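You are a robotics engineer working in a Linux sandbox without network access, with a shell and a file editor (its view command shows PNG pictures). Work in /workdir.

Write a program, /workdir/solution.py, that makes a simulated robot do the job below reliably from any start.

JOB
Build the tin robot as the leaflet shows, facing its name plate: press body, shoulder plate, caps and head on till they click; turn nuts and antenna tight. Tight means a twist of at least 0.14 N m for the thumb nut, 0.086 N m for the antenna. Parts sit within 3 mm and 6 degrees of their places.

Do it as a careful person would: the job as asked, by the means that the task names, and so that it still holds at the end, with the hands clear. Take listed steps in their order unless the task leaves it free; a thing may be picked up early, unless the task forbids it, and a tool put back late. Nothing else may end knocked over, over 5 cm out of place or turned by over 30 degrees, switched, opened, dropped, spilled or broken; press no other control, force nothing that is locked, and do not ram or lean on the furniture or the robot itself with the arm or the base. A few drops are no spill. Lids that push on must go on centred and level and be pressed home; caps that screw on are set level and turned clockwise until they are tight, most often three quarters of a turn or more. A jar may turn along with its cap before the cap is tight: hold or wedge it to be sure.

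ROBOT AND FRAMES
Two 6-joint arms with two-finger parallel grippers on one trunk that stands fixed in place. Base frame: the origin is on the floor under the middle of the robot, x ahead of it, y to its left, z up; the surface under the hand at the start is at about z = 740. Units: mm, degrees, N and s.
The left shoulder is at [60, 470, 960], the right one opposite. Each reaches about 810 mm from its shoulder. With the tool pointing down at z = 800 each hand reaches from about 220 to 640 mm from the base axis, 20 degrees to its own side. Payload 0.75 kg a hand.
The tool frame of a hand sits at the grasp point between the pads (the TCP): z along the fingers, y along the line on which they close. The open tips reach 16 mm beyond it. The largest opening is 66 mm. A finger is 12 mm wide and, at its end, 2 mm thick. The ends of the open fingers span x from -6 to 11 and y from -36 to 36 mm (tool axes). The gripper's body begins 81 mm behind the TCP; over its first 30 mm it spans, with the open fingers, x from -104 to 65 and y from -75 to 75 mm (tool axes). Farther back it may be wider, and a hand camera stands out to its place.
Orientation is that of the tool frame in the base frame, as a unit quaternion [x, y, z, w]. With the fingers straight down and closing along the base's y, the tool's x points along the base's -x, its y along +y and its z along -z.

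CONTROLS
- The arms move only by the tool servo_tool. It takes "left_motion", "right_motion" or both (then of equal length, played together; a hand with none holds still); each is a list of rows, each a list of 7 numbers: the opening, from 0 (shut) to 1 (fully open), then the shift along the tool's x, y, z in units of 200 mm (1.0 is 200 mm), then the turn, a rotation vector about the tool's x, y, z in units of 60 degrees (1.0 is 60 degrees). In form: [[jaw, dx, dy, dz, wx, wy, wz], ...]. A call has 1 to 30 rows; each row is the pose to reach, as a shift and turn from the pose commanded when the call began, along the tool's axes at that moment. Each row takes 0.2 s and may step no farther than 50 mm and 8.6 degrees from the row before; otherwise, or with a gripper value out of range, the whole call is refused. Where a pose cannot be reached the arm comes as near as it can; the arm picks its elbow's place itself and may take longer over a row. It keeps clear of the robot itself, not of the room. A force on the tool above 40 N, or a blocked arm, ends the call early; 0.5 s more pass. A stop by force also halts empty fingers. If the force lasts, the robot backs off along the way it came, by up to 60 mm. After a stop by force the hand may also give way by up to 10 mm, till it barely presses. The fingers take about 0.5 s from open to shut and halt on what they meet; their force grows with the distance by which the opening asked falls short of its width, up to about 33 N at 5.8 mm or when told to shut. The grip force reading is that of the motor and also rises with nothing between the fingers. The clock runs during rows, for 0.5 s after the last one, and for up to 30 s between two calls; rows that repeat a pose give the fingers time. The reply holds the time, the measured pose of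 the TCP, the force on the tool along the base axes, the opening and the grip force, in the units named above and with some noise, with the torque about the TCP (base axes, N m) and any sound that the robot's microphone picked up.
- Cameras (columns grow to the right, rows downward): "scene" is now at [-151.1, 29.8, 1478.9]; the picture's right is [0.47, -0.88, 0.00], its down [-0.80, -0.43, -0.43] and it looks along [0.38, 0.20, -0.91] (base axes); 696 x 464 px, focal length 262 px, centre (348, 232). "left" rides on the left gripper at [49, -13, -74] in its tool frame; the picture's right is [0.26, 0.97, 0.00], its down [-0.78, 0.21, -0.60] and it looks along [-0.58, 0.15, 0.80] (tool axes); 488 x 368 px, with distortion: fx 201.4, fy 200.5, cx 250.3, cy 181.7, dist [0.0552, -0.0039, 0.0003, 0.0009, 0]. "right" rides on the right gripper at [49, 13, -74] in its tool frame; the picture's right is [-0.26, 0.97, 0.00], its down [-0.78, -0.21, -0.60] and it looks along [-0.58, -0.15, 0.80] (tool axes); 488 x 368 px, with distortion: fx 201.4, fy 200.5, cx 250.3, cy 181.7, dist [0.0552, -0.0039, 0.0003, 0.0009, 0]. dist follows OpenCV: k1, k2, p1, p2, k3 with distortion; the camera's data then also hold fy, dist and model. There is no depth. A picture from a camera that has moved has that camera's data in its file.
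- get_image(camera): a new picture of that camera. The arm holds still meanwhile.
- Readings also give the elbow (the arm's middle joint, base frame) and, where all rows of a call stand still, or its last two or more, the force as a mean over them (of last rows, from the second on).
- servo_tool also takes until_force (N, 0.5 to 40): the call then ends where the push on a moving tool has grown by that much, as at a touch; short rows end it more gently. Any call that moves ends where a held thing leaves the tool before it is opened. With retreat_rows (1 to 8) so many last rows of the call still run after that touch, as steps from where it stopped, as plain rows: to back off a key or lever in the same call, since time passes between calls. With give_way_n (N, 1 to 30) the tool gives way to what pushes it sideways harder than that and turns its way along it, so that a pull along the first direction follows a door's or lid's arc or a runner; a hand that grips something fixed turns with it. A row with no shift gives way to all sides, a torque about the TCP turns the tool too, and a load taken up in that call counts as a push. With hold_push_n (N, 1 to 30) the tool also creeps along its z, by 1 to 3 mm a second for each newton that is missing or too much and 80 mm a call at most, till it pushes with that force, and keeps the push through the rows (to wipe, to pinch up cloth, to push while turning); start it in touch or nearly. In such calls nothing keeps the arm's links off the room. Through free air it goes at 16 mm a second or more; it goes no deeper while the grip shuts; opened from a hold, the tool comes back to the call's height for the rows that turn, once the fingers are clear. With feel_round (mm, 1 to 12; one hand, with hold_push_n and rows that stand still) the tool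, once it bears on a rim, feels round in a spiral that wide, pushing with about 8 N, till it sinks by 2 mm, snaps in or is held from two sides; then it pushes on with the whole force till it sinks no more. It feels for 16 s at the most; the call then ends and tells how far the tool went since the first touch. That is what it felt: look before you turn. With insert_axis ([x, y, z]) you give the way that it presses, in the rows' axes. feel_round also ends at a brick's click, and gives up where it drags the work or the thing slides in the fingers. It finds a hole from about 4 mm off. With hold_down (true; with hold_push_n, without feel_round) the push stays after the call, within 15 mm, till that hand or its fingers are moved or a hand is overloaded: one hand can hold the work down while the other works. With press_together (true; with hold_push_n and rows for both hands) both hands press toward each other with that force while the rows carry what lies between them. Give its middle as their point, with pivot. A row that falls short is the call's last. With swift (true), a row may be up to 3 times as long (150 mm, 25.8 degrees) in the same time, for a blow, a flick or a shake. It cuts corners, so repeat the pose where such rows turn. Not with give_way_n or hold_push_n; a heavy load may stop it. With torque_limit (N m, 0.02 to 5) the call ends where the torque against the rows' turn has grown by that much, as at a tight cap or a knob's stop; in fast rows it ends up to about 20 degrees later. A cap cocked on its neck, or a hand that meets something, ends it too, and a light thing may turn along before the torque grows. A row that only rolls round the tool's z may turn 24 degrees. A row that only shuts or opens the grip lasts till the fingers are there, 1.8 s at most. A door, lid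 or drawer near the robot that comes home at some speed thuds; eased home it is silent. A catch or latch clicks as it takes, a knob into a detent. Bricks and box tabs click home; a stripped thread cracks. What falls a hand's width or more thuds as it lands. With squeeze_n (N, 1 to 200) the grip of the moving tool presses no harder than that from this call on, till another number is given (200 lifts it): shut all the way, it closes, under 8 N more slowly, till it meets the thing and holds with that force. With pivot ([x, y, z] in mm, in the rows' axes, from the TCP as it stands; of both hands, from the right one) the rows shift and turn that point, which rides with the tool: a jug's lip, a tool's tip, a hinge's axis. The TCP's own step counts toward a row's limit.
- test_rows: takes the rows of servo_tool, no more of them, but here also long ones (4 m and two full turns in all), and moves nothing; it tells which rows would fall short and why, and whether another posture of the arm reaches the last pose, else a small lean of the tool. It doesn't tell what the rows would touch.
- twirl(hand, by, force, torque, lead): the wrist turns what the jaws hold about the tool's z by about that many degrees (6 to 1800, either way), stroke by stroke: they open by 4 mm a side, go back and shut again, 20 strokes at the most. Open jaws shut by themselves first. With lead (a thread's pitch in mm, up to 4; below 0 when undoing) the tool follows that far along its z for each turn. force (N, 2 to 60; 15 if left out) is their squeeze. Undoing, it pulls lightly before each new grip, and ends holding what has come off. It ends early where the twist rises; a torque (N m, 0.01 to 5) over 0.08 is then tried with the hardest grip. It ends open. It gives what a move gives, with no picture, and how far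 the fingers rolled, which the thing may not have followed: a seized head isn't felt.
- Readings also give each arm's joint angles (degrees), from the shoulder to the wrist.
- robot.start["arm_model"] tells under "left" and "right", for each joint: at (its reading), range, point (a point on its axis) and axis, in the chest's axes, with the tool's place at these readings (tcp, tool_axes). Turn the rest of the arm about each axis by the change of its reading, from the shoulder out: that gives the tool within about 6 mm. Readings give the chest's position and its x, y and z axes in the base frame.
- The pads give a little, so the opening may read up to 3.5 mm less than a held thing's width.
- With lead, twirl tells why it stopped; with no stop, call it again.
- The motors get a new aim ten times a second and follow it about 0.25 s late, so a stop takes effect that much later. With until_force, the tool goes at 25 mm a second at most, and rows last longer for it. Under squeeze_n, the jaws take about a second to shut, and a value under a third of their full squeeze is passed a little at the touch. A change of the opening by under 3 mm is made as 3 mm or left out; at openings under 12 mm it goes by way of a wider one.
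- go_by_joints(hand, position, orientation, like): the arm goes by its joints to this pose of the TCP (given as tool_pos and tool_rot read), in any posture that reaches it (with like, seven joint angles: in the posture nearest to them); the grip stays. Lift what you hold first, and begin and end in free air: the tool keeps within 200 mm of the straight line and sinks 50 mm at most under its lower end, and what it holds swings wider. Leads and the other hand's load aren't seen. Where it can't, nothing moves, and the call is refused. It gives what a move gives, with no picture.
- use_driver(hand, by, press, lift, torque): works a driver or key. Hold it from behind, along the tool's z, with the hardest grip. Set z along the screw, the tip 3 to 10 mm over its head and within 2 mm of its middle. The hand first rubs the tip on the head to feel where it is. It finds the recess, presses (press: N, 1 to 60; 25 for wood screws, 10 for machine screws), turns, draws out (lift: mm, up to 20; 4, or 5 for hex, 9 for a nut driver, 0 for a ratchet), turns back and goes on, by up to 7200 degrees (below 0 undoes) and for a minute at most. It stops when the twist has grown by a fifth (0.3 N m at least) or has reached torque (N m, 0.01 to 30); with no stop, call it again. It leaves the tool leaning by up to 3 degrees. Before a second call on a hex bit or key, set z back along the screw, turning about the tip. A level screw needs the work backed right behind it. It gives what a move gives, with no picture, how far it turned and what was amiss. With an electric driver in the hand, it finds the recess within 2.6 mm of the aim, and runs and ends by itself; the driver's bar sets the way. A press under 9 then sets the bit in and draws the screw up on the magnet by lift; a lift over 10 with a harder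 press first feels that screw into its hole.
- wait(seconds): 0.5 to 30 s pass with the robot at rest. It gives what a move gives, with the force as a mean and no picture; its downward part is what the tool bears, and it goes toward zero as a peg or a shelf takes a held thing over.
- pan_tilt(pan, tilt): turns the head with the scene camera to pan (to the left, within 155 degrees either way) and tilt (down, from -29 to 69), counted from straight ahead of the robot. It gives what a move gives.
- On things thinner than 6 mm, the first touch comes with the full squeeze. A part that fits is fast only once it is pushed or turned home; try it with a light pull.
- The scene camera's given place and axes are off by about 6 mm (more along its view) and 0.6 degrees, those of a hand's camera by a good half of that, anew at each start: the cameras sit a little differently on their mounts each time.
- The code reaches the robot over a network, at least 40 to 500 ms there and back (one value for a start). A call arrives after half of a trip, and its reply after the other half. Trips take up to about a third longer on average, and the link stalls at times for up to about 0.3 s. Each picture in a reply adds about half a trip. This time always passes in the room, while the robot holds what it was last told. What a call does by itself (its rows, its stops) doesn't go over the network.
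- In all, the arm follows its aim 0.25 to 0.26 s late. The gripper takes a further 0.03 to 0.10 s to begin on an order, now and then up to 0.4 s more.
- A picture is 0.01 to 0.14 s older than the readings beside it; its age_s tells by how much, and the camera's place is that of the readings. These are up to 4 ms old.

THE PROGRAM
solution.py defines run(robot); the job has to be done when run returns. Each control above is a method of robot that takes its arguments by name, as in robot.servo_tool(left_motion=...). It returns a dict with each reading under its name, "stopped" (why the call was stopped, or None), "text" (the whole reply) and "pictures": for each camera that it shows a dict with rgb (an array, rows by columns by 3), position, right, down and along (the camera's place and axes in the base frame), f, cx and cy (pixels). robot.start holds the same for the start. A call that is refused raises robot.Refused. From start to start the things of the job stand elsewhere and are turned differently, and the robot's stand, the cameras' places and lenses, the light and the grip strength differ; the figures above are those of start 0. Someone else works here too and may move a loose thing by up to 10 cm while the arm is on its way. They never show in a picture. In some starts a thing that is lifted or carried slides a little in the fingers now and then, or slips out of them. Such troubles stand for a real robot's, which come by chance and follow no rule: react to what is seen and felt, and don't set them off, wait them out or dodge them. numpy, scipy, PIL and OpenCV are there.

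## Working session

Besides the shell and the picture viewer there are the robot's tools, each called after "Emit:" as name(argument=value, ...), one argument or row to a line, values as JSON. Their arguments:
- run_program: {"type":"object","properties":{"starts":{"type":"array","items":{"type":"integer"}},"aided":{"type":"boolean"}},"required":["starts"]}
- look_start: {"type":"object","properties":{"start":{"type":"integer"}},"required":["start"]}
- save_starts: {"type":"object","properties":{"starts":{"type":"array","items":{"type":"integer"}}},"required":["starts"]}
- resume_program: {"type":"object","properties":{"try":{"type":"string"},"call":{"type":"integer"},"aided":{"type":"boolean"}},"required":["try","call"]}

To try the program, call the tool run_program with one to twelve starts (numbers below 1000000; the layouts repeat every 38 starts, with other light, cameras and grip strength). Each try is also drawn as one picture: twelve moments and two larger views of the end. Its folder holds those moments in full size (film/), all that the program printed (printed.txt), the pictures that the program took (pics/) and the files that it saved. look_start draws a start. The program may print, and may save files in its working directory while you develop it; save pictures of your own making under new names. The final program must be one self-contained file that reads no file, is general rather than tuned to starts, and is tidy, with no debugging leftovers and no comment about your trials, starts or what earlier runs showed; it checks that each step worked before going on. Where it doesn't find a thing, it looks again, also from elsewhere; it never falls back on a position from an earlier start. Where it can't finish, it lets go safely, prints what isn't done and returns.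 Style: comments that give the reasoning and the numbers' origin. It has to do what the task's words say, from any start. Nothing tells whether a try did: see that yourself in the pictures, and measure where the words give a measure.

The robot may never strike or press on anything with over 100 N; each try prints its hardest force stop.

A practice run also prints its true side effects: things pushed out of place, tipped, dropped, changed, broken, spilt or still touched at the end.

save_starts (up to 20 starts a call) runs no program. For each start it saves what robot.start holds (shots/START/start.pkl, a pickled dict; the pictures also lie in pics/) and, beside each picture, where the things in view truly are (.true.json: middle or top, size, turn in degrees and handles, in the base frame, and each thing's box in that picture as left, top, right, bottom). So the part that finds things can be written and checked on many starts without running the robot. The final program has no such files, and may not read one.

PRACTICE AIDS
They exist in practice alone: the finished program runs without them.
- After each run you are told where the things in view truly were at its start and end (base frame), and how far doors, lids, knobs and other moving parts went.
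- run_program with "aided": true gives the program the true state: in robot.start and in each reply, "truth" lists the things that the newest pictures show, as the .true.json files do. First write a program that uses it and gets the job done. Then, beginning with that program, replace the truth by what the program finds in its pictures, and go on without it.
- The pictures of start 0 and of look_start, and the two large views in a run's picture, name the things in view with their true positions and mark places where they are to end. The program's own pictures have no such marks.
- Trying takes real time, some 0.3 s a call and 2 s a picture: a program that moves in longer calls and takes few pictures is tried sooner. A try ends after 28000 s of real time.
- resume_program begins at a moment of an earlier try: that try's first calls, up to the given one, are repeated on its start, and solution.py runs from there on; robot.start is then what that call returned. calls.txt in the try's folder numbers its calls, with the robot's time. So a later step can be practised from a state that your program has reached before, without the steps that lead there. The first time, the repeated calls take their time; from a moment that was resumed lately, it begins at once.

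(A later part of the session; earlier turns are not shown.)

```bash
cd /workdir && cat src/e_arm.py src/f_scene.py
```

```text
# ---------------------------------------------------------------------------
# Moving an arm. Targets are true poses of the tool; the commands lead them by
# the joints' sag and friction.
# ---------------------------------------------------------------------------

class Trouble(Exception):
    """A step did not go as meant; the message says what was seen or felt."""


def floats(values):
    return np.asarray(values, float).tolist()


def finger_balls():
    """Balls (x, y, z, radius) that fill the finger on the tool's +y side, with its pad at y = 0."""
    balls = []
    for z in (15.2, 12, 8, 3, -4, -13, -24, -37, -52, -70):
        t = min((16.2 - z) / 71.2, 1)
        inner, outer = 6.8 * t, 1.8 + 29.2 * t
        r = (outer - inner) / 2
        balls += [(x, inner + r, z, r) for x in np.linspace(-1.3 - 24.7 * t + r, 8.6 + 16 * t - r, 3)]
    return np.array(balls)


FINGER_BALLS = finger_balls()
# The rail, the large camera, the small camera and the motors, each about 5 mm over size.
PALM_BALLS = np.array([(x, y, -99, 24) for x in (-16, 16) for y in (-55, -28, 0, 28, 55)]
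                      + [(-80, 0, -112, 36), (-48, 0, -128, 30), (52, -11, -84, 20), (52, 11, -84, 20),
                         (0, 0, -138, 42), (0, 0, -178, 42)], float)


def moved(T, balls):
    return np.c_[apply(T, balls[:, :3]), balls[:, 3]]


class Arm:
    ROW_SHIFT, ROW_TURN = 48.0, 8.2     # Just under what servo_tool allows a row.
    FULL, GIRTH = 66.0, 45.0            # The largest opening, and the radius of the arm's links.
    # Degrees that each joint gives for 1 N m, from the torque that is read against the joints' lag.
    GIVE = np.array([0.17, 0.135, 0.14, 0.7, 0.7, 4.0])

    def __init__(self, robot, side, belief):
        self.robot, self.side, self.belief = robot, side, belief
        self.linkage = Linkage(robot.start, side)
        self.tool = belief.add(TrueTool(self.linkage), TrueTool.SPREAD)
        self.take(robot.start)
        self.picture = Picture(robot.start['pictures'][side])
        self.told_mount = inv(self.linkage.tool(self.q)) @ self.picture.read
        self.mount = belief.add(Guess(self.told_mount), [2.5, 2.5, 3.5, 0.3, 0.3, 0.3])
        self.jaw, self.held, self.other = self.FULL, None, None
        self.bias, self.clicks = np.zeros(6), 0
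        self.lose_aim()

    @property
    def q(self):
        return self.tool.q

    @property
    def T(self):
        return self.tool.link()[0]

    def refine(self, q, read):
        """The joints are read to 0.1 degree, nearly 1 mm at the hand; the tool's pose tells them ten times finer."""
        T, slopes = self.linkage.slopes(q)
        q = q + np.linalg.solve(slopes.T @ slopes + 0.1 * np.eye(6), slopes.T @ to_step(inv(T) @ read))
        if self.q is not None:
            keep = np.r_[np.ones(18), np.full(6, math.exp(-np.abs(q - self.q).sum() / 150 - 0.002))]
            self.tool.value = self.tool.value * keep
            self.belief.loosen(self.tool, TrueTool.SPREAD * np.sqrt(1 - keep ** 2), keep)
        self.tool.q = q

    def take(self, reply):
        """Takes over the readings of a reply."""
        own = {key[len(self.side) + 1:]: value for key, value in reply.items() if key.startswith(self.side + '_')}
        self.refine(np.delete(own['joint angles'], 2), pose(own['tool_pos'], Rotation.from_quat(own['tool_rot']).as_matrix()))
        self.opening, self.grip_force = own['opening'], own['gripper_force']
        self.force = np.array(own.get('mean force', own['contact_force']), float)
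        self.twist = -self.T[:3, 2] @ own['ft_torque']      # Positive where something resists a clockwise roll.

    def call(self, control, **arguments):
        try:
            reply = getattr(self.robot, control)(**arguments)
        except self.robot.Refused as refusal:
            raise Trouble('%s was refused: %s' % (control, refusal))
        self.take(reply)
        self.other.take(reply)
        self.text = reply['text']
        self.clicks += 'heard' in self.text and any(sound in self.text.split('heard')[1] for sound in ('snap', 'click'))
        self.stopped = reply['stopped'] or next((key for key in reply if 'out of reach' in key), None)

    def shoot(self):
        self.picture = Picture(self.robot.get_image(camera=self.side)['pictures'][self.side], self.picture.table_tint)
        self.refine(self.q, self.picture.read @ inv(self.told_mount))
        return self.picture

    def balls(self, q=None, opening=None):
        """Balls that fill the arm; those of the fingers come first."""
        q = self.q if q is None else q
        T, _, points = self.linkage.frames(q + self.tool.value[:6])
        finger = FINGER_BALLS + [0, (self.opening if opening is None else opening) / 2, 0, 0]
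        links = np.r_[np.linspace(points[3], points[2], 7), np.linspace(points[2], points[1], 5)[1:3]]
        return np.r_[moved(self.tool.at(q)[0], np.r_[finger, finger * [1, -1, 1, 1], PALM_BALLS]),
                     np.c_[links, np.full(len(links), self.GIRTH)]]

    def posture(self, T, near=None, spare=4.0):
        """The readings for a true pose, or None. The wrist stays bent one way, clear of its dead point,
        and the elbow keeps 16 degrees of bend; `spare` degrees are left to the joints' limits."""
        found = [q for q in self.tool.readings(T, spare) if q[4] > 4 + 2 * spare and abs(q[3]) < 110
                 and q[2] - self.linkage.kink > 8 + 2 * spare]
        return found[0] if found and (near is None or np.abs(found[0] - near).max() < 60) else None

    def line(self, poses, step, near):
        """Readings along straight lines through true poses, `step` mm apart."""
        path = [near]
        for A, B in zip([poses[0]] + poses, poses):
            span = to_step(inv(A) @ B)
            n = math.ceil(max(np.linalg.norm(span[:3]) / step, np.linalg.norm(span[3:]) / min(6, 1 + step / 3), 1))
            for k in range(1, n + 1):
                path.append(self.posture(blend(A, B, k / n), path[-1], 0.5))
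                if path[-1] is None:
                    raise Trouble('a straight move is out of reach of the %s arm' % self.side)
        return path[1:]

    def command(self, q, lean):
        """The command that brings the joints to rest at q, when they come from the sides that `lean` tells."""
        sag, drag = self.linkage.sag_and_drag(q)
        return q - sag + lean * drag - self.bias

    def lose_aim(self):
        """After a call that set its own course, the command is taken to be where the arm would rest."""
        self.lean, self.sure = np.zeros(6), False
        self.aim = self.command(self.q, self.lean)

    def regain_aim(self):
        """Rows count from the last command, which a move by the joints makes known again. In free air only."""
        T = self.linkage.tool(self.aim)
        self.call('go_by_joints', hand=self.side, position=floats(T[:3, 3]), like=floats(np.insert(self.aim, 2, 0)),
                  orientation=floats(Rotation.from_matrix(T[:3, :3]).as_quat()))
        self.sure = not self.stopped

    def split(self, aims):
        """Puts in as many commands as it takes to keep each step within the limits of a row."""
        out, last = [], self.aim
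        for aim in aims:
            n = 1
            while True:
                between = np.linspace(last, aim, n + 1)
                poses = [self.linkage.tool(q) for q in between]
                steps = np.array([to_step(inv(A) @ B) for A, B in zip(poses, poses[1:])])
                excess = max(np.linalg.norm(steps[:, :3], axis=1).max() / self.ROW_SHIFT,
                             np.linalg.norm(steps[:, 3:], axis=1).max() / self.ROW_TURN)
                if excess <= 1:
                    break
                n = max(n + 1, int(n * excess))
            out += list(between[1:])
            last = aim
        return out

    def play(self, aims, jaw=None, **options):
        """Sends rows through these commands, with the opening in mm. Any early end is a Trouble."""
        self.jaw = self.jaw if jaw is None else min(jaw, self.FULL)
        aims = self.split(aims)
        while aims:
            start = inv(self.linkage.tool(self.aim))
            steps = np.array([to_step(start @ self.linkage.tool(aim)) for aim in aims[:30]])
            # A rotation vector wraps round at 180 degrees, so a call ends before that.
            steps = steps[np.logical_and.accumulate(np.linalg.norm(steps[:, 3:], axis=1) < 170)]
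            rows = np.c_[np.full(len(steps), self.jaw / self.FULL), steps / np.repeat([200, 60], 3)]
            self.call('servo_tool', **{self.side + '_motion': floats(rows)}, **options)
            self.aim, aims = aims[len(rows) - 1], aims[len(rows):]
            note_joints(self)
            if self.stopped:
                self.lose_aim()
                raise Trouble('the %s arm was stopped: %s' % (self.side, self.stopped))

    def lead(self, path, last):
        """The commands that draw the joints along a path of readings; a joint that hardly moves keeps its lean."""
        aims = []
        for q in path:
            moving = np.abs(q - last) > 0.15
            self.lean, last = np.where(moving, np.sign(q - last), self.lean), np.where(moving, q, last)
            aims.append(self.command(q, self.lean))
        return aims

    def glide(self, *poses, step=20.0, jaw=None):
        """Moves along straight lines."""
        self.play(self.lead(self.line([self.T, *poses], step, self.q)[1:], self.q), jaw)

    def land(self, start, end, step, jaw=None, free=True):
        """Moves from `start` to `end` so that it arrives within a millimetre.

        A joint stops anywhere within its band of friction, unless it is drawn there from a known side.
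        So every joint is first wound back beyond that band. A landing in free air also teaches the bias."""
        path = self.line([start, end], step, self.q)
        travel = path[-1] - path[0]
        self.lean = np.where(np.abs(travel) > [0.5, 0.1, 0.1, 0.5, 0.5, 0.5], np.sign(travel), [1, 1, 1, 1, 0, 1])
        back = self.command(path[0], -self.lean) - self.lean * np.maximum(0.3 - 0.3 * np.abs(travel), 0)
        self.play([back, back] + [self.command(q, self.lean) for q in path[1:]], jaw)
        if free and self.sure:
            self.bias += 0.3 * np.clip(self.q - path[-1], -0.4, 0.4)

    def bend(self, force):
        """What to add to the command for the tool to push with this force (N, base axes) and in no other way."""
        T, axes, points = self.linkage.frames(self.q)
        return self.GIVE * (np.cross(axes, T[:3, 3] - points) @ force) / 1000

    def grip(self, jaw, **options):
        self.play([self.aim], jaw, **options)

    def roll(self, by, rate, **options):
        """Turns the wrist alone, clockwise by so many degrees, `rate` to a row. Returns whether it was stopped."""
        count = max(math.ceil(abs(by) / rate), 1)
        rows = [[self.jaw / self.FULL, 0, 0, 0, 0, 0, float(by * k / count / 60)] for k in range(1, count + 1)]
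        self.call('servo_tool', **{self.side + '_motion': rows}, **options)
        self.aim = self.aim + [0, 0, 0, 0, 0, by * self.linkage.sign]
        if self.stopped:
            self.lose_aim()
        return bool(self.stopped)


# ---------------------------------------------------------------------------
# What the program knows of the table, and how the arms move over it.
# ---------------------------------------------------------------------------

def downward(point, yaw=0.0, pitch=0.0):
    """A tool pointing down with its camera behind it as it faces `yaw`; `pitch` swings the fingers ahead."""
    return shift(*point) @ turn(Z, yaw) @ turn(Y, 180 - pitch)


def raised(T, height):
    return shift(0, 0, height) @ T


class Part:
    """A thing on the table, in a hand or in its place; its chain leads from the base frame to it."""

    def __init__(self, kind):
        self.kind, self.shape = kind, SHAPES[kind]
        self.guess, self.chain = None, []
        self.host = None        # The part or arm that it rides on.
        self.built = False

    @property
    def T(self):
        return follow(self.chain)[0]

    @property
    def centre(self):
        return apply(self.T, self.shape.centre)


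class Scene:
    def __init__(self, robot):
        self.robot, self.belief, self.parts = robot, Belief(), []
        self.left, self.right = self.arms = [Arm(robot, side, self.belief) for side in ('left', 'right')]
        self.left.other, self.right.other = self.right, self.left
        self.fixtures = []      # The poses and shapes of what is only in the way.
        self.table = None       # The outline of the table's top, as far as it was seen.
        for arm in self.arms:
            self.belief.fit(self.fingers(arm, arm, 1.0), (14, 8, 4, 2))

    def put(self, part, host, T, spread, about=None):
        """Gives the part a new guess: T in the frame of its host, which is a part, an arm or None for the table.

        The spread counts along the host's axes, and its turns are about the part's middle or the point `about`."""
        self.belief.drop(part.guess)
        before = [] if host is None else [host.tool] if isinstance(host, Arm) else host.chain
        middle = shift(*(apply(T, part.shape.centre) if about is None else about))
        part.guess = self.belief.add(Guess(middle), spread)
        part.host, part.chain = host, [*before, part.guess, inv(middle) @ T]
        for arm in self.arms:
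            arm.held = part if arm is host else None if arm.held is part else arm.held
        if part not in self.parts:
            self.parts.append(part)
        for rider in self.parts:
            if rider.host is part:
                rider.chain = part.chain + rider.chain[-2:]

    def lay(self, part, T, slack=3.0, spin=4.0):
        self.put(part, None, T, [slack, slack, 0.15, 0.1, 0.1, spin])

    def forget(self, part):
        self.belief.drop(part.guess)
        self.parts.remove(part)
        for arm in self.arms:
            arm.held = None if arm.held is part else arm.held

    # Looking.

    def fingers(self, viewer, arm, weight=0.0):
        chain = [Back(viewer.mount)] + ([] if arm is viewer else [Back(viewer.tool), arm.tool])
        return [Sighting(viewer.picture, FINGERS[s], chain + [shift(0, s * arm.opening / 2, 0)], weight) for s in BOTH]

    def sightings(self, viewer, wanted):
        """The wanted parts as the viewer's last picture should show them, followed by all that may hide them."""
        eye = [Back(viewer.mount), Back(viewer.tool)]
        found = [Sighting(viewer.picture, part.shape, eye + part.chain) for part in wanted]
        found += [Sighting(viewer.picture, part.shape, eye + part.chain, 0.0) for part in self.parts if part not in wanted]
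        found += [Sighting(viewer.picture, PALM, eye + [viewer.other.tool], 0.0)]
        return found + self.fingers(viewer, viewer) + self.fingers(viewer, viewer.other)

    def snap(self, viewer, parts, reach):
        """Shifts the guesses so that the parts cover the right colours, up to `reach` pixels away."""
        sightings = self.sightings(viewer, parts)
        offset, _ = best_shift(sightings, reach)
        first = sightings[0]
        chain = first.chain + [shift(*first.shape.centre)]
        T, cov = follow(chain)[0], self.belief.cov
        ray = viewer.picture.rays(viewer.picture.project(T[:3, 3]) + offset)[0]
        self.belief.pin(chain, pose(ray * np.linalg.norm(T[:3, 3]), T), [1.5, 1.5, 1.5, 99, 99, 99])
        self.belief.cov = cov

    def fit(self, viewers, parts, reaches=(6, 3, 2), search=0):
        """Fits the parts to the viewers' last pictures. Returns the share of each part's edges that was found.

        A part that isn't found must not bend the calibration, so the fit is then made again without it."""
        saved = self.belief.save()
        if search:
            self.snap(viewers[0], parts, search)
        views = [self.sightings(viewer, parts) for viewer in viewers]
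        jump = self.belief.fit([s for view in views for s in view], reaches)
        seen = {part: sum(view[k].seen for view in views) for k, part in enumerate(parts)}
        found = {part: sum(view[k].seen * view[k].support for view in views) / max(seen[part], 8)
                 for k, part in enumerate(parts)}
        note_fit(self, viewers, views, parts, found, seen, jump)
        self.hidden = [part for part in parts if seen[part] < 8]
        good = [part for part in parts if found[part] > FOUND or part in self.hidden]
        if len(good) < len(parts):
            self.belief.restore(saved)
            if good:
                self.belief.fit([s for viewer in viewers for s in self.sightings(viewer, good)], reaches)
        return found

    def look(self, viewers, parts, **how):
        for viewer in viewers:
            viewer.shoot()
        return self.fit(viewers, parts, **how)

    def aimed(self, arm, point, axes, distance, spot=(0, -0.2)):
        """The tool's pose with these axes that has the point in view just beyond the fingertips."""
        return pose(point - axes[:3, :3] @ apply(arm.mount.value, unit([*spot, 1]) * distance), axes)

    # Keeping clear.

    def obstacles(self, skip=()):
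        return [(part.T, part.shape) for part in self.parts
                if part not in skip and not isinstance(part.host, Arm)] + self.fixtures

    def load(self, arm):
        """The balls of what the arm holds, in the tool's axes."""
        return moved(inv(arm.T) @ arm.held.T, arm.held.shape.balls) if arm.held else np.zeros((0, 4))

    def gaps(self, arm, balls, obstacles, others=None):
        """How far each ball is from the table, the obstacles, the arm's own foot and the other arm (up to 30 mm)."""
        P, r = balls[:, :3], balls[:, 3]
        gaps = np.minimum(P[:, 2] - TABLE_Z - r, 30)
        for T, shape in obstacles:
            gaps = np.minimum(gaps, shape.gaps(apply(inv(T), P), r))
        foot = np.linalg.norm(P[:, :2] - arm.linkage.shoulder[:2], axis=1) - r - 110
        gaps = np.minimum(gaps, np.where(r < Arm.GIRTH, np.maximum(foot, P[:, 2] - r - arm.linkage.shoulder[2] - 50), 30))
        if others is None:
            others = np.r_[arm.other.balls(), moved(arm.other.T, self.load(arm.other))]
        if len(others):
            # The robot refuses moves that bring its arms within some 20 mm of each other.
            gaps = np.minimum(gaps, (cdist(P, others[:, :3]) - others[:, 3]).min(1) - r - 20)
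        return gaps

    def free(self, arm, corners, obstacles, margin, ends=(0, -1)):
        """Whether a path of readings keeps the margin clear of everything, or as much as its given ends allow."""
        path = [corners[0]]
        for a, b in zip(corners, corners[1:]):
            path += list(np.linspace(a, b, 2 + int((np.abs(b - a) * [10, 10, 7, 4, 4, 2]).sum() / 14))[1:])
        load, opening = self.load(arm), max(arm.opening, arm.jaw)
        balls = np.array([np.r_[arm.balls(q, opening), moved(arm.tool.at(q)[0], load)] for q in path])
        gaps = self.gaps(arm, balls.reshape(-1, 4), obstacles).reshape(len(path), -1)
        wanted = np.full(gaps.shape, margin)
        for end in ends:
            away = np.linalg.norm(balls[..., :3] - balls[end, :, :3], axis=2)
            wanted = np.minimum(wanted, gaps[end].min() - 1.5 + 0.12 * away)
        return (gaps >= wanted).all()

    def exits(self, arm, q, height, obstacles, margin):
        """Yields free ways from q up to a height: straight up, toward the shoulder or out to a side."""
        T = arm.tool.at(q)[0]
        inward = heading(arm.linkage.shoulder - T[:3, 3])
        for angle, length in ((0, 0), (0, 50), (90, 60), (-90, 60), (180, 60), (0, 120), (60, 130), (-60, 130), (0, 220)):
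            aside = shift(*(turn(Z, inward + angle)[:3, 0] * length))
            low, top = (arm.posture(aside @ raised(T, max(z - T[2, 3], 0)), q, 1.0) for z in (0, height))
            for way in ([q, top], [q, low, top]):
                if all(p is not None for p in way) and self.free(arm, way, obstacles, margin, [0]):
                    yield way
                    break

    def route(self, arm, goal):
        """The lowest free path: a part that slips has the least way to fall."""
        obstacles = self.obstacles()
        for margin in (15.0, 7.0):
            if self.free(arm, [arm.q, goal], obstacles, margin):
                return [goal]
            for height in (815, 860, 910, 970, 1040, 1120):
                ups, downs = (list(islice(self.exits(arm, q, height, obstacles, margin), 3)) for q in (arm.q, goal))
                for up, down in product(ups, downs):
                    if self.free(arm, [up[-1], down[-1]], obstacles, margin):
                        return up[1:] + down[::-1]
        return None

    def travel(self, arm, goal, jaw=None):
        """Takes the arm through free air to these readings; the other arm makes way if need be."""
        if not arm.sure:
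            arm.regain_aim()
        corners = self.route(arm, goal)
        if corners is None and not self.parked(arm.other) and not arm.other.held:
            self.park(arm.other)
            corners = self.route(arm, goal)
        if corners is None:
            raise Trouble('no free way was found for the %s arm' % arm.side)
        aims, last = [], arm.q
        for q in corners:
            if np.abs(q - last).max() > 0.2 or q is goal:
                # The arm follows 0.25 s late; a repeated row keeps it from cutting the corner.
                aims += arm.lead([q], last) * (1 if q is goal else 2)
                last = q
        arm.play(aims, jaw)

    def rest_posture(self, arm):
        """High up and on the arm's own side, with the wrist rolled as it is."""
        inward = -np.sign(arm.linkage.shoulder[1])
        return np.array([arm.linkage.sign * inward * 10, -12, 100, 0, 85, arm.q[5]])

    def parked(self, arm):
        return np.abs(arm.q - self.rest_posture(arm)).max() < 4

    def park(self, arm):
        if not self.parked(arm):
            goal = self.rest_posture(arm)
            if self.route(arm, goal) is None:
                raise Trouble('the %s arm has no free way out' % arm.side)
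            self.travel(arm, goal)

    def watch(self, viewer, point, subjects, worker_postures=()):
        """Brings the viewer's camera to where it sees the most of the subjects from the side, clear of the other arm."""
        worker, obstacles = viewer.other, self.obstacles()
        others = np.concatenate([worker.balls(q) for q in [worker.q, *worker_postures]]
                                + [moved(worker.T, self.load(worker))])
        facing = heading(point - viewer.linkage.shoulder)
        sightings = [s for s in self.sightings(viewer, subjects) if s.chain[1:2] and isinstance(s.chain[1], Back)]
        places = [follow(s.chain[2:])[0] for s in sightings]
        own, options = self.fingers(viewer, viewer), []
        for yaw in facing + np.arange(-75, 76, 15):
            for pitch in (45, 30, 15, 60):
                for distance in (190, 215, 240, 280):
                    T = self.aimed(viewer, point, downward(point, yaw, pitch), distance)
                    q = viewer.posture(T)
                    if q is None or self.gaps(viewer, viewer.balls(q), obstacles, others).min() < 12:
                        continue
                    for s, place in zip(sightings, places):
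                        s.chain = [inv(T @ viewer.mount.value) @ place]
                    lay_out(sightings + own, 5)
                    merit = np.sqrt([s.weights.sum() for s in sightings[:len(subjects)]]).prod() ** (1 / len(subjects))
                    options.append((merit * (1 - np.abs(q - viewer.q).sum() / 3000), q))
                    break
        for _, q in sorted(options, key=lambda option: -option[0])[:4]:
            if self.route(viewer, q) is not None:
                self.travel(viewer, q, Arm.FULL)
                return True
        return False
```

```bash
cd /workdir && cat src/h_handle.py
```

```text
# ---------------------------------------------------------------------------
# Picking parts up and setting them down, till the left hand holds one as it is to go on.
# ---------------------------------------------------------------------------

PAD = np.array([3.0, 0.0, 12.2])    # The middle of the pads in the tool's axes, 4 mm from the fingertips.
STEEPEST = 56                       # With more lean than this, the cameras come down to the table.


class Grip:
    """Two faces to take a part by. A grip that isn't `final` only serves to move or turn the part."""

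    def __init__(self, centre, axis, width, final=True, room=22.0, pad=PAD):
        self.centre, self.axis, self.width, self.final, self.pad = np.array(centre, float), axis, width, final, pad
        self.room = room


ON_AXIS = PAD * [0, 1, 1]           # What is to be twirled has to sit on the wrist's axis.
GRIPS = {
    # A rod slips out of the narrow fingertips when the stand is slid, so it is taken 16 mm deeper, and aslant.
    'stand': [Grip((s * 22, 6, 41), X, 5.6, room=14, pad=PAD - 16 * Z) for s in BOTH],
    'foot': [Grip((0, 0, 9), Y, 56.4), Grip((0, 0, 9), X, 31.4, False)],
    'leg': [Grip((0, 0, 36), X, 24)],
    'hip': [Grip((0, 0, 9.3), Y, 45.1, room=12)],
    'nut': [Grip((0, 0, 8.5), X, 19.4, pad=ON_AXIS)],
    # The body lies on its only side that is narrow enough for the fingers, so it is turned by a side wall.
    'body': [Grip((0, 0, 62), Y, 56)] + [Grip((s * 38, -13, 66), X, 4, False, 18) for s in BOTH],
    'motor': [Grip((0, 0, 30), X, 35.2), Grip((0, 0, 30), Y, 25.3), Grip((0, 0, 17), X, 35.2, False),
              Grip((0, 0, 17), Y, 25.3, False)],
    'key': [Grip((0, 0, 4), Y, 3.8)],
    'panel': [Grip((0, 0, 30), Y, 3.8)],
    'shoulder': [Grip((0, 0, 28), Y, 11.8), Grip((0, 0, 28), X, 11.8)],
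    'arm': [Grip((0, 0, 8.5), X, 20.8), Grip((0, -30, 8), X, 14.3, False)],
    'cap': [Grip((0, 0, 6.5), X, 21)],
    'ring': [Grip((0, 0, 6), X, 29.8)],
    'head': [Grip((0, 0, 28), Y, 41.6), Grip((0, 0, 20.3), X, 53.8, False)],
    'crown': [Grip((0, 0, 6), X, 31.4)],
    'antenna': [Grip((0, 0, 8.5), X, 17.4, pad=ON_AXIS)],
}
RACKED = ('key', 'panel')
# After how many degrees about its z a part looks the same again; ROUND parts are tried in steps of 15.
ROUND = 15
REPEAT = {'stand': 360, 'leg': ROUND, 'nut': ROUND, 'cap': ROUND, 'ring': ROUND, 'crown': ROUND, 'antenna': ROUND,
          'hip': 180, 'shoulder': 180}


class Grasp:
    """A grip with a direction for the hand; H is the tool's pose in the part's frame.

    The hand is spun about the part's z, skewed off the faces, and tilted about the line that it shuts on.
    A slewed grasp is also turned off the faces about the direction `up`; it only serves to fetch a far part nearer."""

    def __init__(self, grip, spin, tilt, skew=0, slew=0, up=Z):
        self.grip, self.spin, self.tilt, self.skew, self.slew = grip, spin, tilt, skew, slew
        self.across = turn(Z, spin)[:3, :3] @ grip.axis
        axes = turn(up, slew)[:3, :3] @ np.c_[np.cross(self.across, -Z), self.across, -Z]
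        self.H = pose(grip.centre, axes) @ turn(X, skew) @ turn(Y, tilt) @ shift(*-grip.pad)
        self.gape = min(grip.width / math.cos(slew * RAD) + grip.room + 0.3 * abs(slew), Arm.FULL)


@cache
def grasps(kind):
    spins = range(0, 360, ROUND if REPEAT.get(kind) == ROUND or kind == 'stand' else 180)
    # What stands in the rack can't be turned, but has some play in its slot; a skew gives 20 mm more reach.
    skews = (0, -6, 6) if kind in RACKED else (0,)
    tilts = [*range(-170, 181, 10), -45, 45]
    return [Grasp(grip, spin, tilt, skew) for grip in GRIPS[kind] for spin in spins for tilt in tilts for skew in skews]


def resting(shape, up):
    """The pose of a shape on the table, with its direction `up` upward and its middle over the origin."""
    R = turn(np.cross(up, Z) if abs(up[2]) < 0.9999 else X, angle_between(up, Z))
    # The outlines of standing parts begin just above their bottoms, where the edges are bevelled.
    bottom = 0 if up[2] > 0.999 and shape.low[2] >= 0 else apply(R, shape.vertices)[:, 2].min()
    return shift(*-apply(R, shape.centre)[:2], TABLE_Z - bottom) @ R


class Handler(Scene):
    BACK = 45.0     # The hand looks from this far before a grasp, and leaves by as much.

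    def tool_for(self, P, grasp):
        """The tool's pose for a grasp, lifted where a fingertip would come within 1.3 mm of the table."""
        T = P @ grasp.H
        lowest = apply(T, [(x, y * grasp.grip.width / 2, 16.2) for x in (-1.3, 8.6) for y in BOTH])[:, 2].min()
        return raised(T, np.clip(TABLE_Z + 1.3 - lowest, 0, 3))

    def room(self, arm, part, P, grasp, obstacles):
        """The readings for a grasp of the part at P, and the least gap on the way in; None if it can't be done."""
        T = self.tool_for(P, grasp)
        q = arm.posture(T)
        if q is None:
            return None
        way = [q] + [arm.posture(U, q, 2.0) for U in (T @ shift(0, 0, -20), T @ shift(0, 0, -self.BACK), raised(T, 30))]
        if any(p is None for p in way):
            return None
        gape = grasp.gape
        balls = np.concatenate([arm.balls(p, gape) for p in way[:3]])
        if balls[:, 2].min() < TABLE_Z + 1.5 or part.shape.gaps(apply(inv(P), balls[:, :3]), balls[:, 3]).min() < 0:
            return None
        # The fingertips may come close to the table; for this test they are lifted off it.
        balls[:, 2] = np.maximum(balls[:, 2], np.where(balls[:, 3] < 5, TABLE_Z + 12, 0))
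        gap = self.gaps(arm, balls, obstacles, ()).min()
        return (q, gap) if gap > 2.5 else None

    def holds(self, arm, part, P, obstacles, options):
        """Yields those of the grasps that the arm can take the part by, with their costs; upright and near ones first."""
        if not options:
            return
        tools = P @ np.array([g.H for g in options])
        wrists = tools[:, :3, 3] - tools[:, :3, 2] * arm.linkage.hand - arm.linkage.shoulder
        lean, span = np.degrees(np.arccos(np.clip(-tools[:, 2, 2], -1, 1))), np.linalg.norm(wrists, axis=1)
        # The camera is best on the shoulder's side of the hand, where the wrist's roll is in its middle.
        roll = np.abs(wrap(np.degrees(np.arctan2(-tools[:, 1, 0], -tools[:, 0, 0]) - np.arctan2(wrists[:, 1], wrists[:, 0]))))
        costs = lean + 0.1 * roll + 0.3 * np.maximum(span - 560, 0) + 0.2 * np.maximum(300 - span, 0)
        costs += [6 * abs(grasp.skew) + abs(grasp.slew) for grasp in options]
        for k in np.argsort(costs):
            if lean[k] < STEEPEST and span[k] < 605 and abs(tools[k, 2, 1]) < 0.2:
                found = self.room(arm, part, P, options[k], obstacles)
                if found:
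                    yield costs[k] + 3 * max(10 - found[1], 0), options[k]

    def best_holds(self, arm, part, obstacles, options, count=8):
        return sorted(islice(self.holds(arm, part, part.T, obstacles, options), count), key=lambda hold: hold[0])

    def spots(self, part, arm, obstacles):
        """Free places on the table for the part: near it, and well within the left arm's reach."""
        grid = np.stack(np.meshgrid(np.arange(200, 720, 15.0), np.arange(-600, 850, 15.0)), -1).reshape(-1, 2)
        radius = np.linalg.norm(np.sort(part.shape.high - part.shape.low)[1:]) / 2
        grid = grid[(grid @ self.table[:, :2].T + self.table[:, 2]).max(1) < -min(radius, 35) - 20]
        P, gaps = np.c_[grid, np.full(len(grid), TABLE_Z + 10)], np.full(len(grid), 30.0)
        for T, shape in obstacles:
            gaps = np.minimum(gaps, shape.gaps(apply(inv(T), P), np.full(len(P), radius)))
        reach, own = (np.linalg.norm(grid - a.linkage.shoulder[:2], axis=1) for a in (self.left, arm))
        costs = (0.15 * np.linalg.norm(grid - part.centre[:2], axis=1) - 2 * gaps + np.maximum(reach - 520, 0)
                 + 0.5 * np.maximum(320 - reach, 0) + 0.3 * np.maximum(own - 560, 0))
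        chosen = []
        for k in np.argsort(costs):
            if gaps[k] > 10 and own[k] < 720 and all(np.linalg.norm(grid[k] - spot) > 35 for spot in chosen):
                chosen.append(grid[k])
                if len(chosen) == 30:
                    break
        return chosen

    def places(self, arm, part, grasp, up, spot, obstacles):
        """Yields the poses in which the arm can set the part down from this grasp, with `up` upward."""
        if grasp.H[:3, 2] @ up > -math.cos(STEEPEST * RAD):
            return
        options = []
        for yaw in range(0, 360, 20):
            P = shift(*spot) @ turn(Z, yaw) @ resting(part.shape, up)
            T = P @ grasp.H
            if np.linalg.norm(T[:3, 3] - T[:3, 2] * arm.linkage.hand - arm.linkage.shoulder) < 605:
                q = arm.posture(T)
                if q is not None:
                    options.append((abs(q[3]) + 0.3 * abs(q[5]) + 2 * max(45 - q[2], 0) + max(30 - q[4], 0), yaw, P))
        for _, _, P in sorted(options)[:10]:
            found = self.room(arm, part, P, grasp, obstacles)
            if found and found[1] > 6:
                yield P

    def next_move(self, part, finals, keep_out=()):
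        """The arm and the grasp for the part's next move, and where to set it down (None: it stays in the hand).

        `finals` are the grasps that the part can go on with. With `keep_out`, it only has to leave those shapes."""
        obstacles = self.obstacles([part, part.host])
        if not keep_out:
            for _, grasp in self.best_holds(self.left, part, obstacles, finals):
                return self.left, grasp, None
        up, later, every = part.T[2, :3], self.obstacles([part]) + list(keep_out), grasps(part.kind)
        righting = [grasp for grasp in every if grasp.H[2, 2] < -math.cos(STEEPEST * RAD)]

        def can(arms, P, options):
            return any(next(self.holds(arm, part, P, later, options), None) for arm in arms)

        def nearer(P):
            reach, was = (np.linalg.norm((T[:3, 3] - self.left.linkage.shoulder)[:2]) for T in (P, part.T))
            return up[2] < 0.9 or bool(keep_out) or reach < was - 40 or can([self.left], P, every[::7]) and not can([self.left], part.T, every)

        # In the order of how much a move gains: which grasps serve, which way is up then, and what must hold there.
        aims = [(righting, lambda grasp: Z, lambda P: can([self.left], P, finals)), (righting, lambda grasp: Z, nearer)]
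        if up[2] < -0.5:
            aims.append((every, lambda grasp: unit(-grasp.H[:3, 2] * [1, 1, 0]), lambda P: True))
        if up[2] < 0.9:
            aims.append((every, lambda grasp: up, lambda P: can(self.arms, P, righting)))
        slewed = [Grasp(g.grip, g.spin, g.tilt, 0, slew, up) for g in every for slew in (0, -15, 15, -30, 30, -45, 45)
                  if abs(g.across @ up) < 0.1 and g.H[:3, 2] @ up < -0.5 and part.host is None]
        aims.append((slewed, lambda grasp: up, lambda P: can(self.arms, P, righting)))
        for options, upward, serves in aims:
            picks = [(cost, arm, grasp) for arm in self.arms for cost, grasp in self.best_holds(arm, part, obstacles, options)]
            # A hand that leans reaches farther, so such grasps are tried too, after the best.
            picks += [(cost + 100, arm, grasp) for arm in self.arms for cost, grasp in
                      self.best_holds(arm, part, obstacles, [g for g in options if abs(g.tilt) >= 30], 4)]
            spots = {arm: self.spots(part, arm, later) for arm in {pick[1] for pick in picks}}
            for first, last in ((0, 4), (4, 30)):
                for _, arm, grasp in sorted(picks, key=lambda pick: pick[0]):
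                    for spot in spots[arm][first:last]:
                        tries = 1 if REPEAT.get(part.kind) == ROUND and upward(grasp) is Z else 5
                        for P in islice(self.places(arm, part, grasp, upward(grasp), spot, later), tries):
                            if serves(P):
                                return arm, grasp, P
        raise Trouble('no hand can get at the %s' % part.kind)

    def sight(self, arm, part, search):
        """Measures a loose part from where the hand is."""
        self.belief.loosen(part.guess, [1, 1, 0, 0, 0, 1.5] if part.host is None else np.full(6, 0.3))
        together = [part] + [part.host] * (part.host is not None)
        if self.look([arm], together, reaches=(8, 4, 2), search=search)[part] < FOUND + 0.1:
            self.seek(arm, part)

    def close_on(self, arm, part, grasp):
        """Grips the part. Returns False, with the hand still empty, if the part isn't where it was."""
        planned, grip = part.T, grasp.grip
        self.park(arm.other)
        self.travel(arm, arm.posture(self.tool_for(planned, grasp) @ shift(0, 0, -self.BACK), None, 0.5), Arm.FULL)
        for search in (24, 0, 0):
            before = part.T
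            self.sight(arm, part, search)
            T = self.tool_for(part.T, grasp)
            if (np.linalg.norm(part.centre - apply(planned, part.shape.centre)) > 25
                    or not self.room(arm, part, part.T, grasp, self.obstacles([part, part.host]))):
                return False
            change = to_step(inv(before) @ part.T)
            if np.linalg.norm(change[:3]) < 3 and np.linalg.norm(change[3:]) < 6:
                break
            arm.glide(T @ shift(0, 0, -35))
        arm.land(T @ shift(0, 0, -30), T, 5, grasp.gape)
        miss = to_step(inv(T) @ arm.T)
        note('  grasp miss', miss, arm.force, arm.bias)
        if miss[2] < -4:
            arm.glide(T @ shift(0, 0, -self.BACK))
            raise Trouble('the fingers met something on the way to the %s' % part.kind)
        arm.grip(0)
        # The pads give, so the opening reads up to 3.5 mm under the width.
        if not max(grip.width - 5, 0.3) < arm.opening < (grasp.gape - 3 if grasp.slew else grip.width + 1.5):
            width = arm.opening
            arm.grip(grasp.gape)
            arm.glide(arm.T @ shift(0, 0, -self.BACK))
            raise Trouble('the fingers shut to %.1f mm on the %s' % (width, part.kind))
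        return True

    def pick(self, arm, part, grasp):
        if not self.close_on(arm, part, grasp):
            return False
        # The shutting fingers centre the part and square it up.
        held, grip = inv(arm.T) @ part.T, grasp.grip
        middle, across = apply(held, grip.centre), held[:3, :3] @ grasp.across
        squared = turn(np.cross(across, Y), angle_between(across, Y) * (0.6 if grasp.slew else 1))
        held = shift(middle[0], 0, middle[2]) @ squared @ shift(*-middle) @ held
        self.put(part, arm, held, [1.2, 0.3, 0.8, 1.5, 2, 1], grip.pad)
        arm.grasp = grasp
        arm.glide(raised(arm.T, 30), step=10)
        self.gauge([arm], part)
        return True

    def gauge(self, viewers, part, beside=()):
        """Measures how the part sits in the hand, where it may have slid or swung about the pads."""
        arm = part.host
        if arm.opening < max(arm.grasp.grip.width - 6, 0.3):
            raise Trouble('the %s has left the fingers' % part.kind)
        if arm.grasp.slew:
            return
        for viewer in viewers:
            viewer.shoot()
        self.belief.loosen(part.guess, [0.6, 0.1, 0.6, 0.5, 1, 0.3])
        start, results = self.belief.save(), []
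        slides = [(0, 0, 0)] + [(x, z, a) for a in (0, -12, 12) for x, z in ((0, 4), (4, 2), (-4, 2), (0, 8), (0, -4))]
        for x, z, angle in slides:
            self.belief.restore(start)
            if results:
                self.belief.loosen(part.guess, [2, 0.5, 2, 2, 6, 2])
                part.guess.move([x, 0, z, 0, angle, 0])
            results.append((self.fit(viewers, [part, *beside], (8, 4, 2))[part], self.belief.save()))
            if results[-1][0] > 0.62:
                break
            if len(results) == 1 and part in self.hidden:
                return
        found, best = max(results, key=lambda result: result[0] + 0.08 * (result is results[0]))
        self.belief.restore(best)
        note('  in hand', to_step(arm.grasp.H @ inv(arm.T) @ part.T), arm.opening)
        if found < FOUND:
            raise Trouble('the %s is not seen in the fingers' % part.kind)

    def let_go(self, arm, gape, back):
        arm.grip(gape)
        arm.glide(arm.T @ shift(0, 0, -back), step=12)

    def lowered(self, arm, P):
        """The part's pose P, turned about the upright so that the hand keeps the heading that was planned for it."""
        M = P @ arm.grasp.H @ inv(arm.T) @ arm.held.T @ inv(P)
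        middle = shift(*apply(P, arm.held.shape.centre))
        return middle @ turn(Z, heading([M[0, 0] + M[1, 1], M[1, 0] - M[0, 1]])) @ inv(middle) @ P

    def set_down(self, arm, P):
        part = arm.held
        start = arm.posture(raised(self.lowered(arm, P) @ inv(part.T) @ arm.T, 25), None, 0.5)
        if start is None:
            raise Trouble('the %s can not be set down as it is held' % part.kind)
        self.travel(arm, start)
        self.gauge([arm], part)
        P = self.lowered(arm, P)
        T = P @ inv(part.T) @ arm.T
        # It is aimed 1 mm into the table, so that the part surely stands before the fingers open.
        arm.land(raised(T, 15), raised(T, -1), 3, free=False)
        note('  set down miss', to_step(inv(T) @ arm.T), arm.force)
        self.lay(part, shift(*((part.centre - apply(P, part.shape.centre)) * [1, 1, 0])) @ P, 2, 3 + abs(arm.grasp.slew) / 2)
        self.let_go(arm, arm.grasp.gape, self.BACK)

    def fetch(self, part, finals, keep_out=()):
        """Moves the part till the left hand holds it by a final grasp, or till it has left the shapes `keep_out`."""
        for _ in range(8):
            arm, grasp, place = self.next_move(part, finals, keep_out)
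            note('move', part.kind, arm.side, grasp.grip.centre, grasp.spin, grasp.tilt, part.centre, place is not None and place[:3, 3])
            if self.pick(arm, part, grasp):
                if place is None:
                    return
                self.set_down(arm, place)
                if keep_out:
                    return
        raise Trouble('the %s could not be brought to hand' % part.kind)
```

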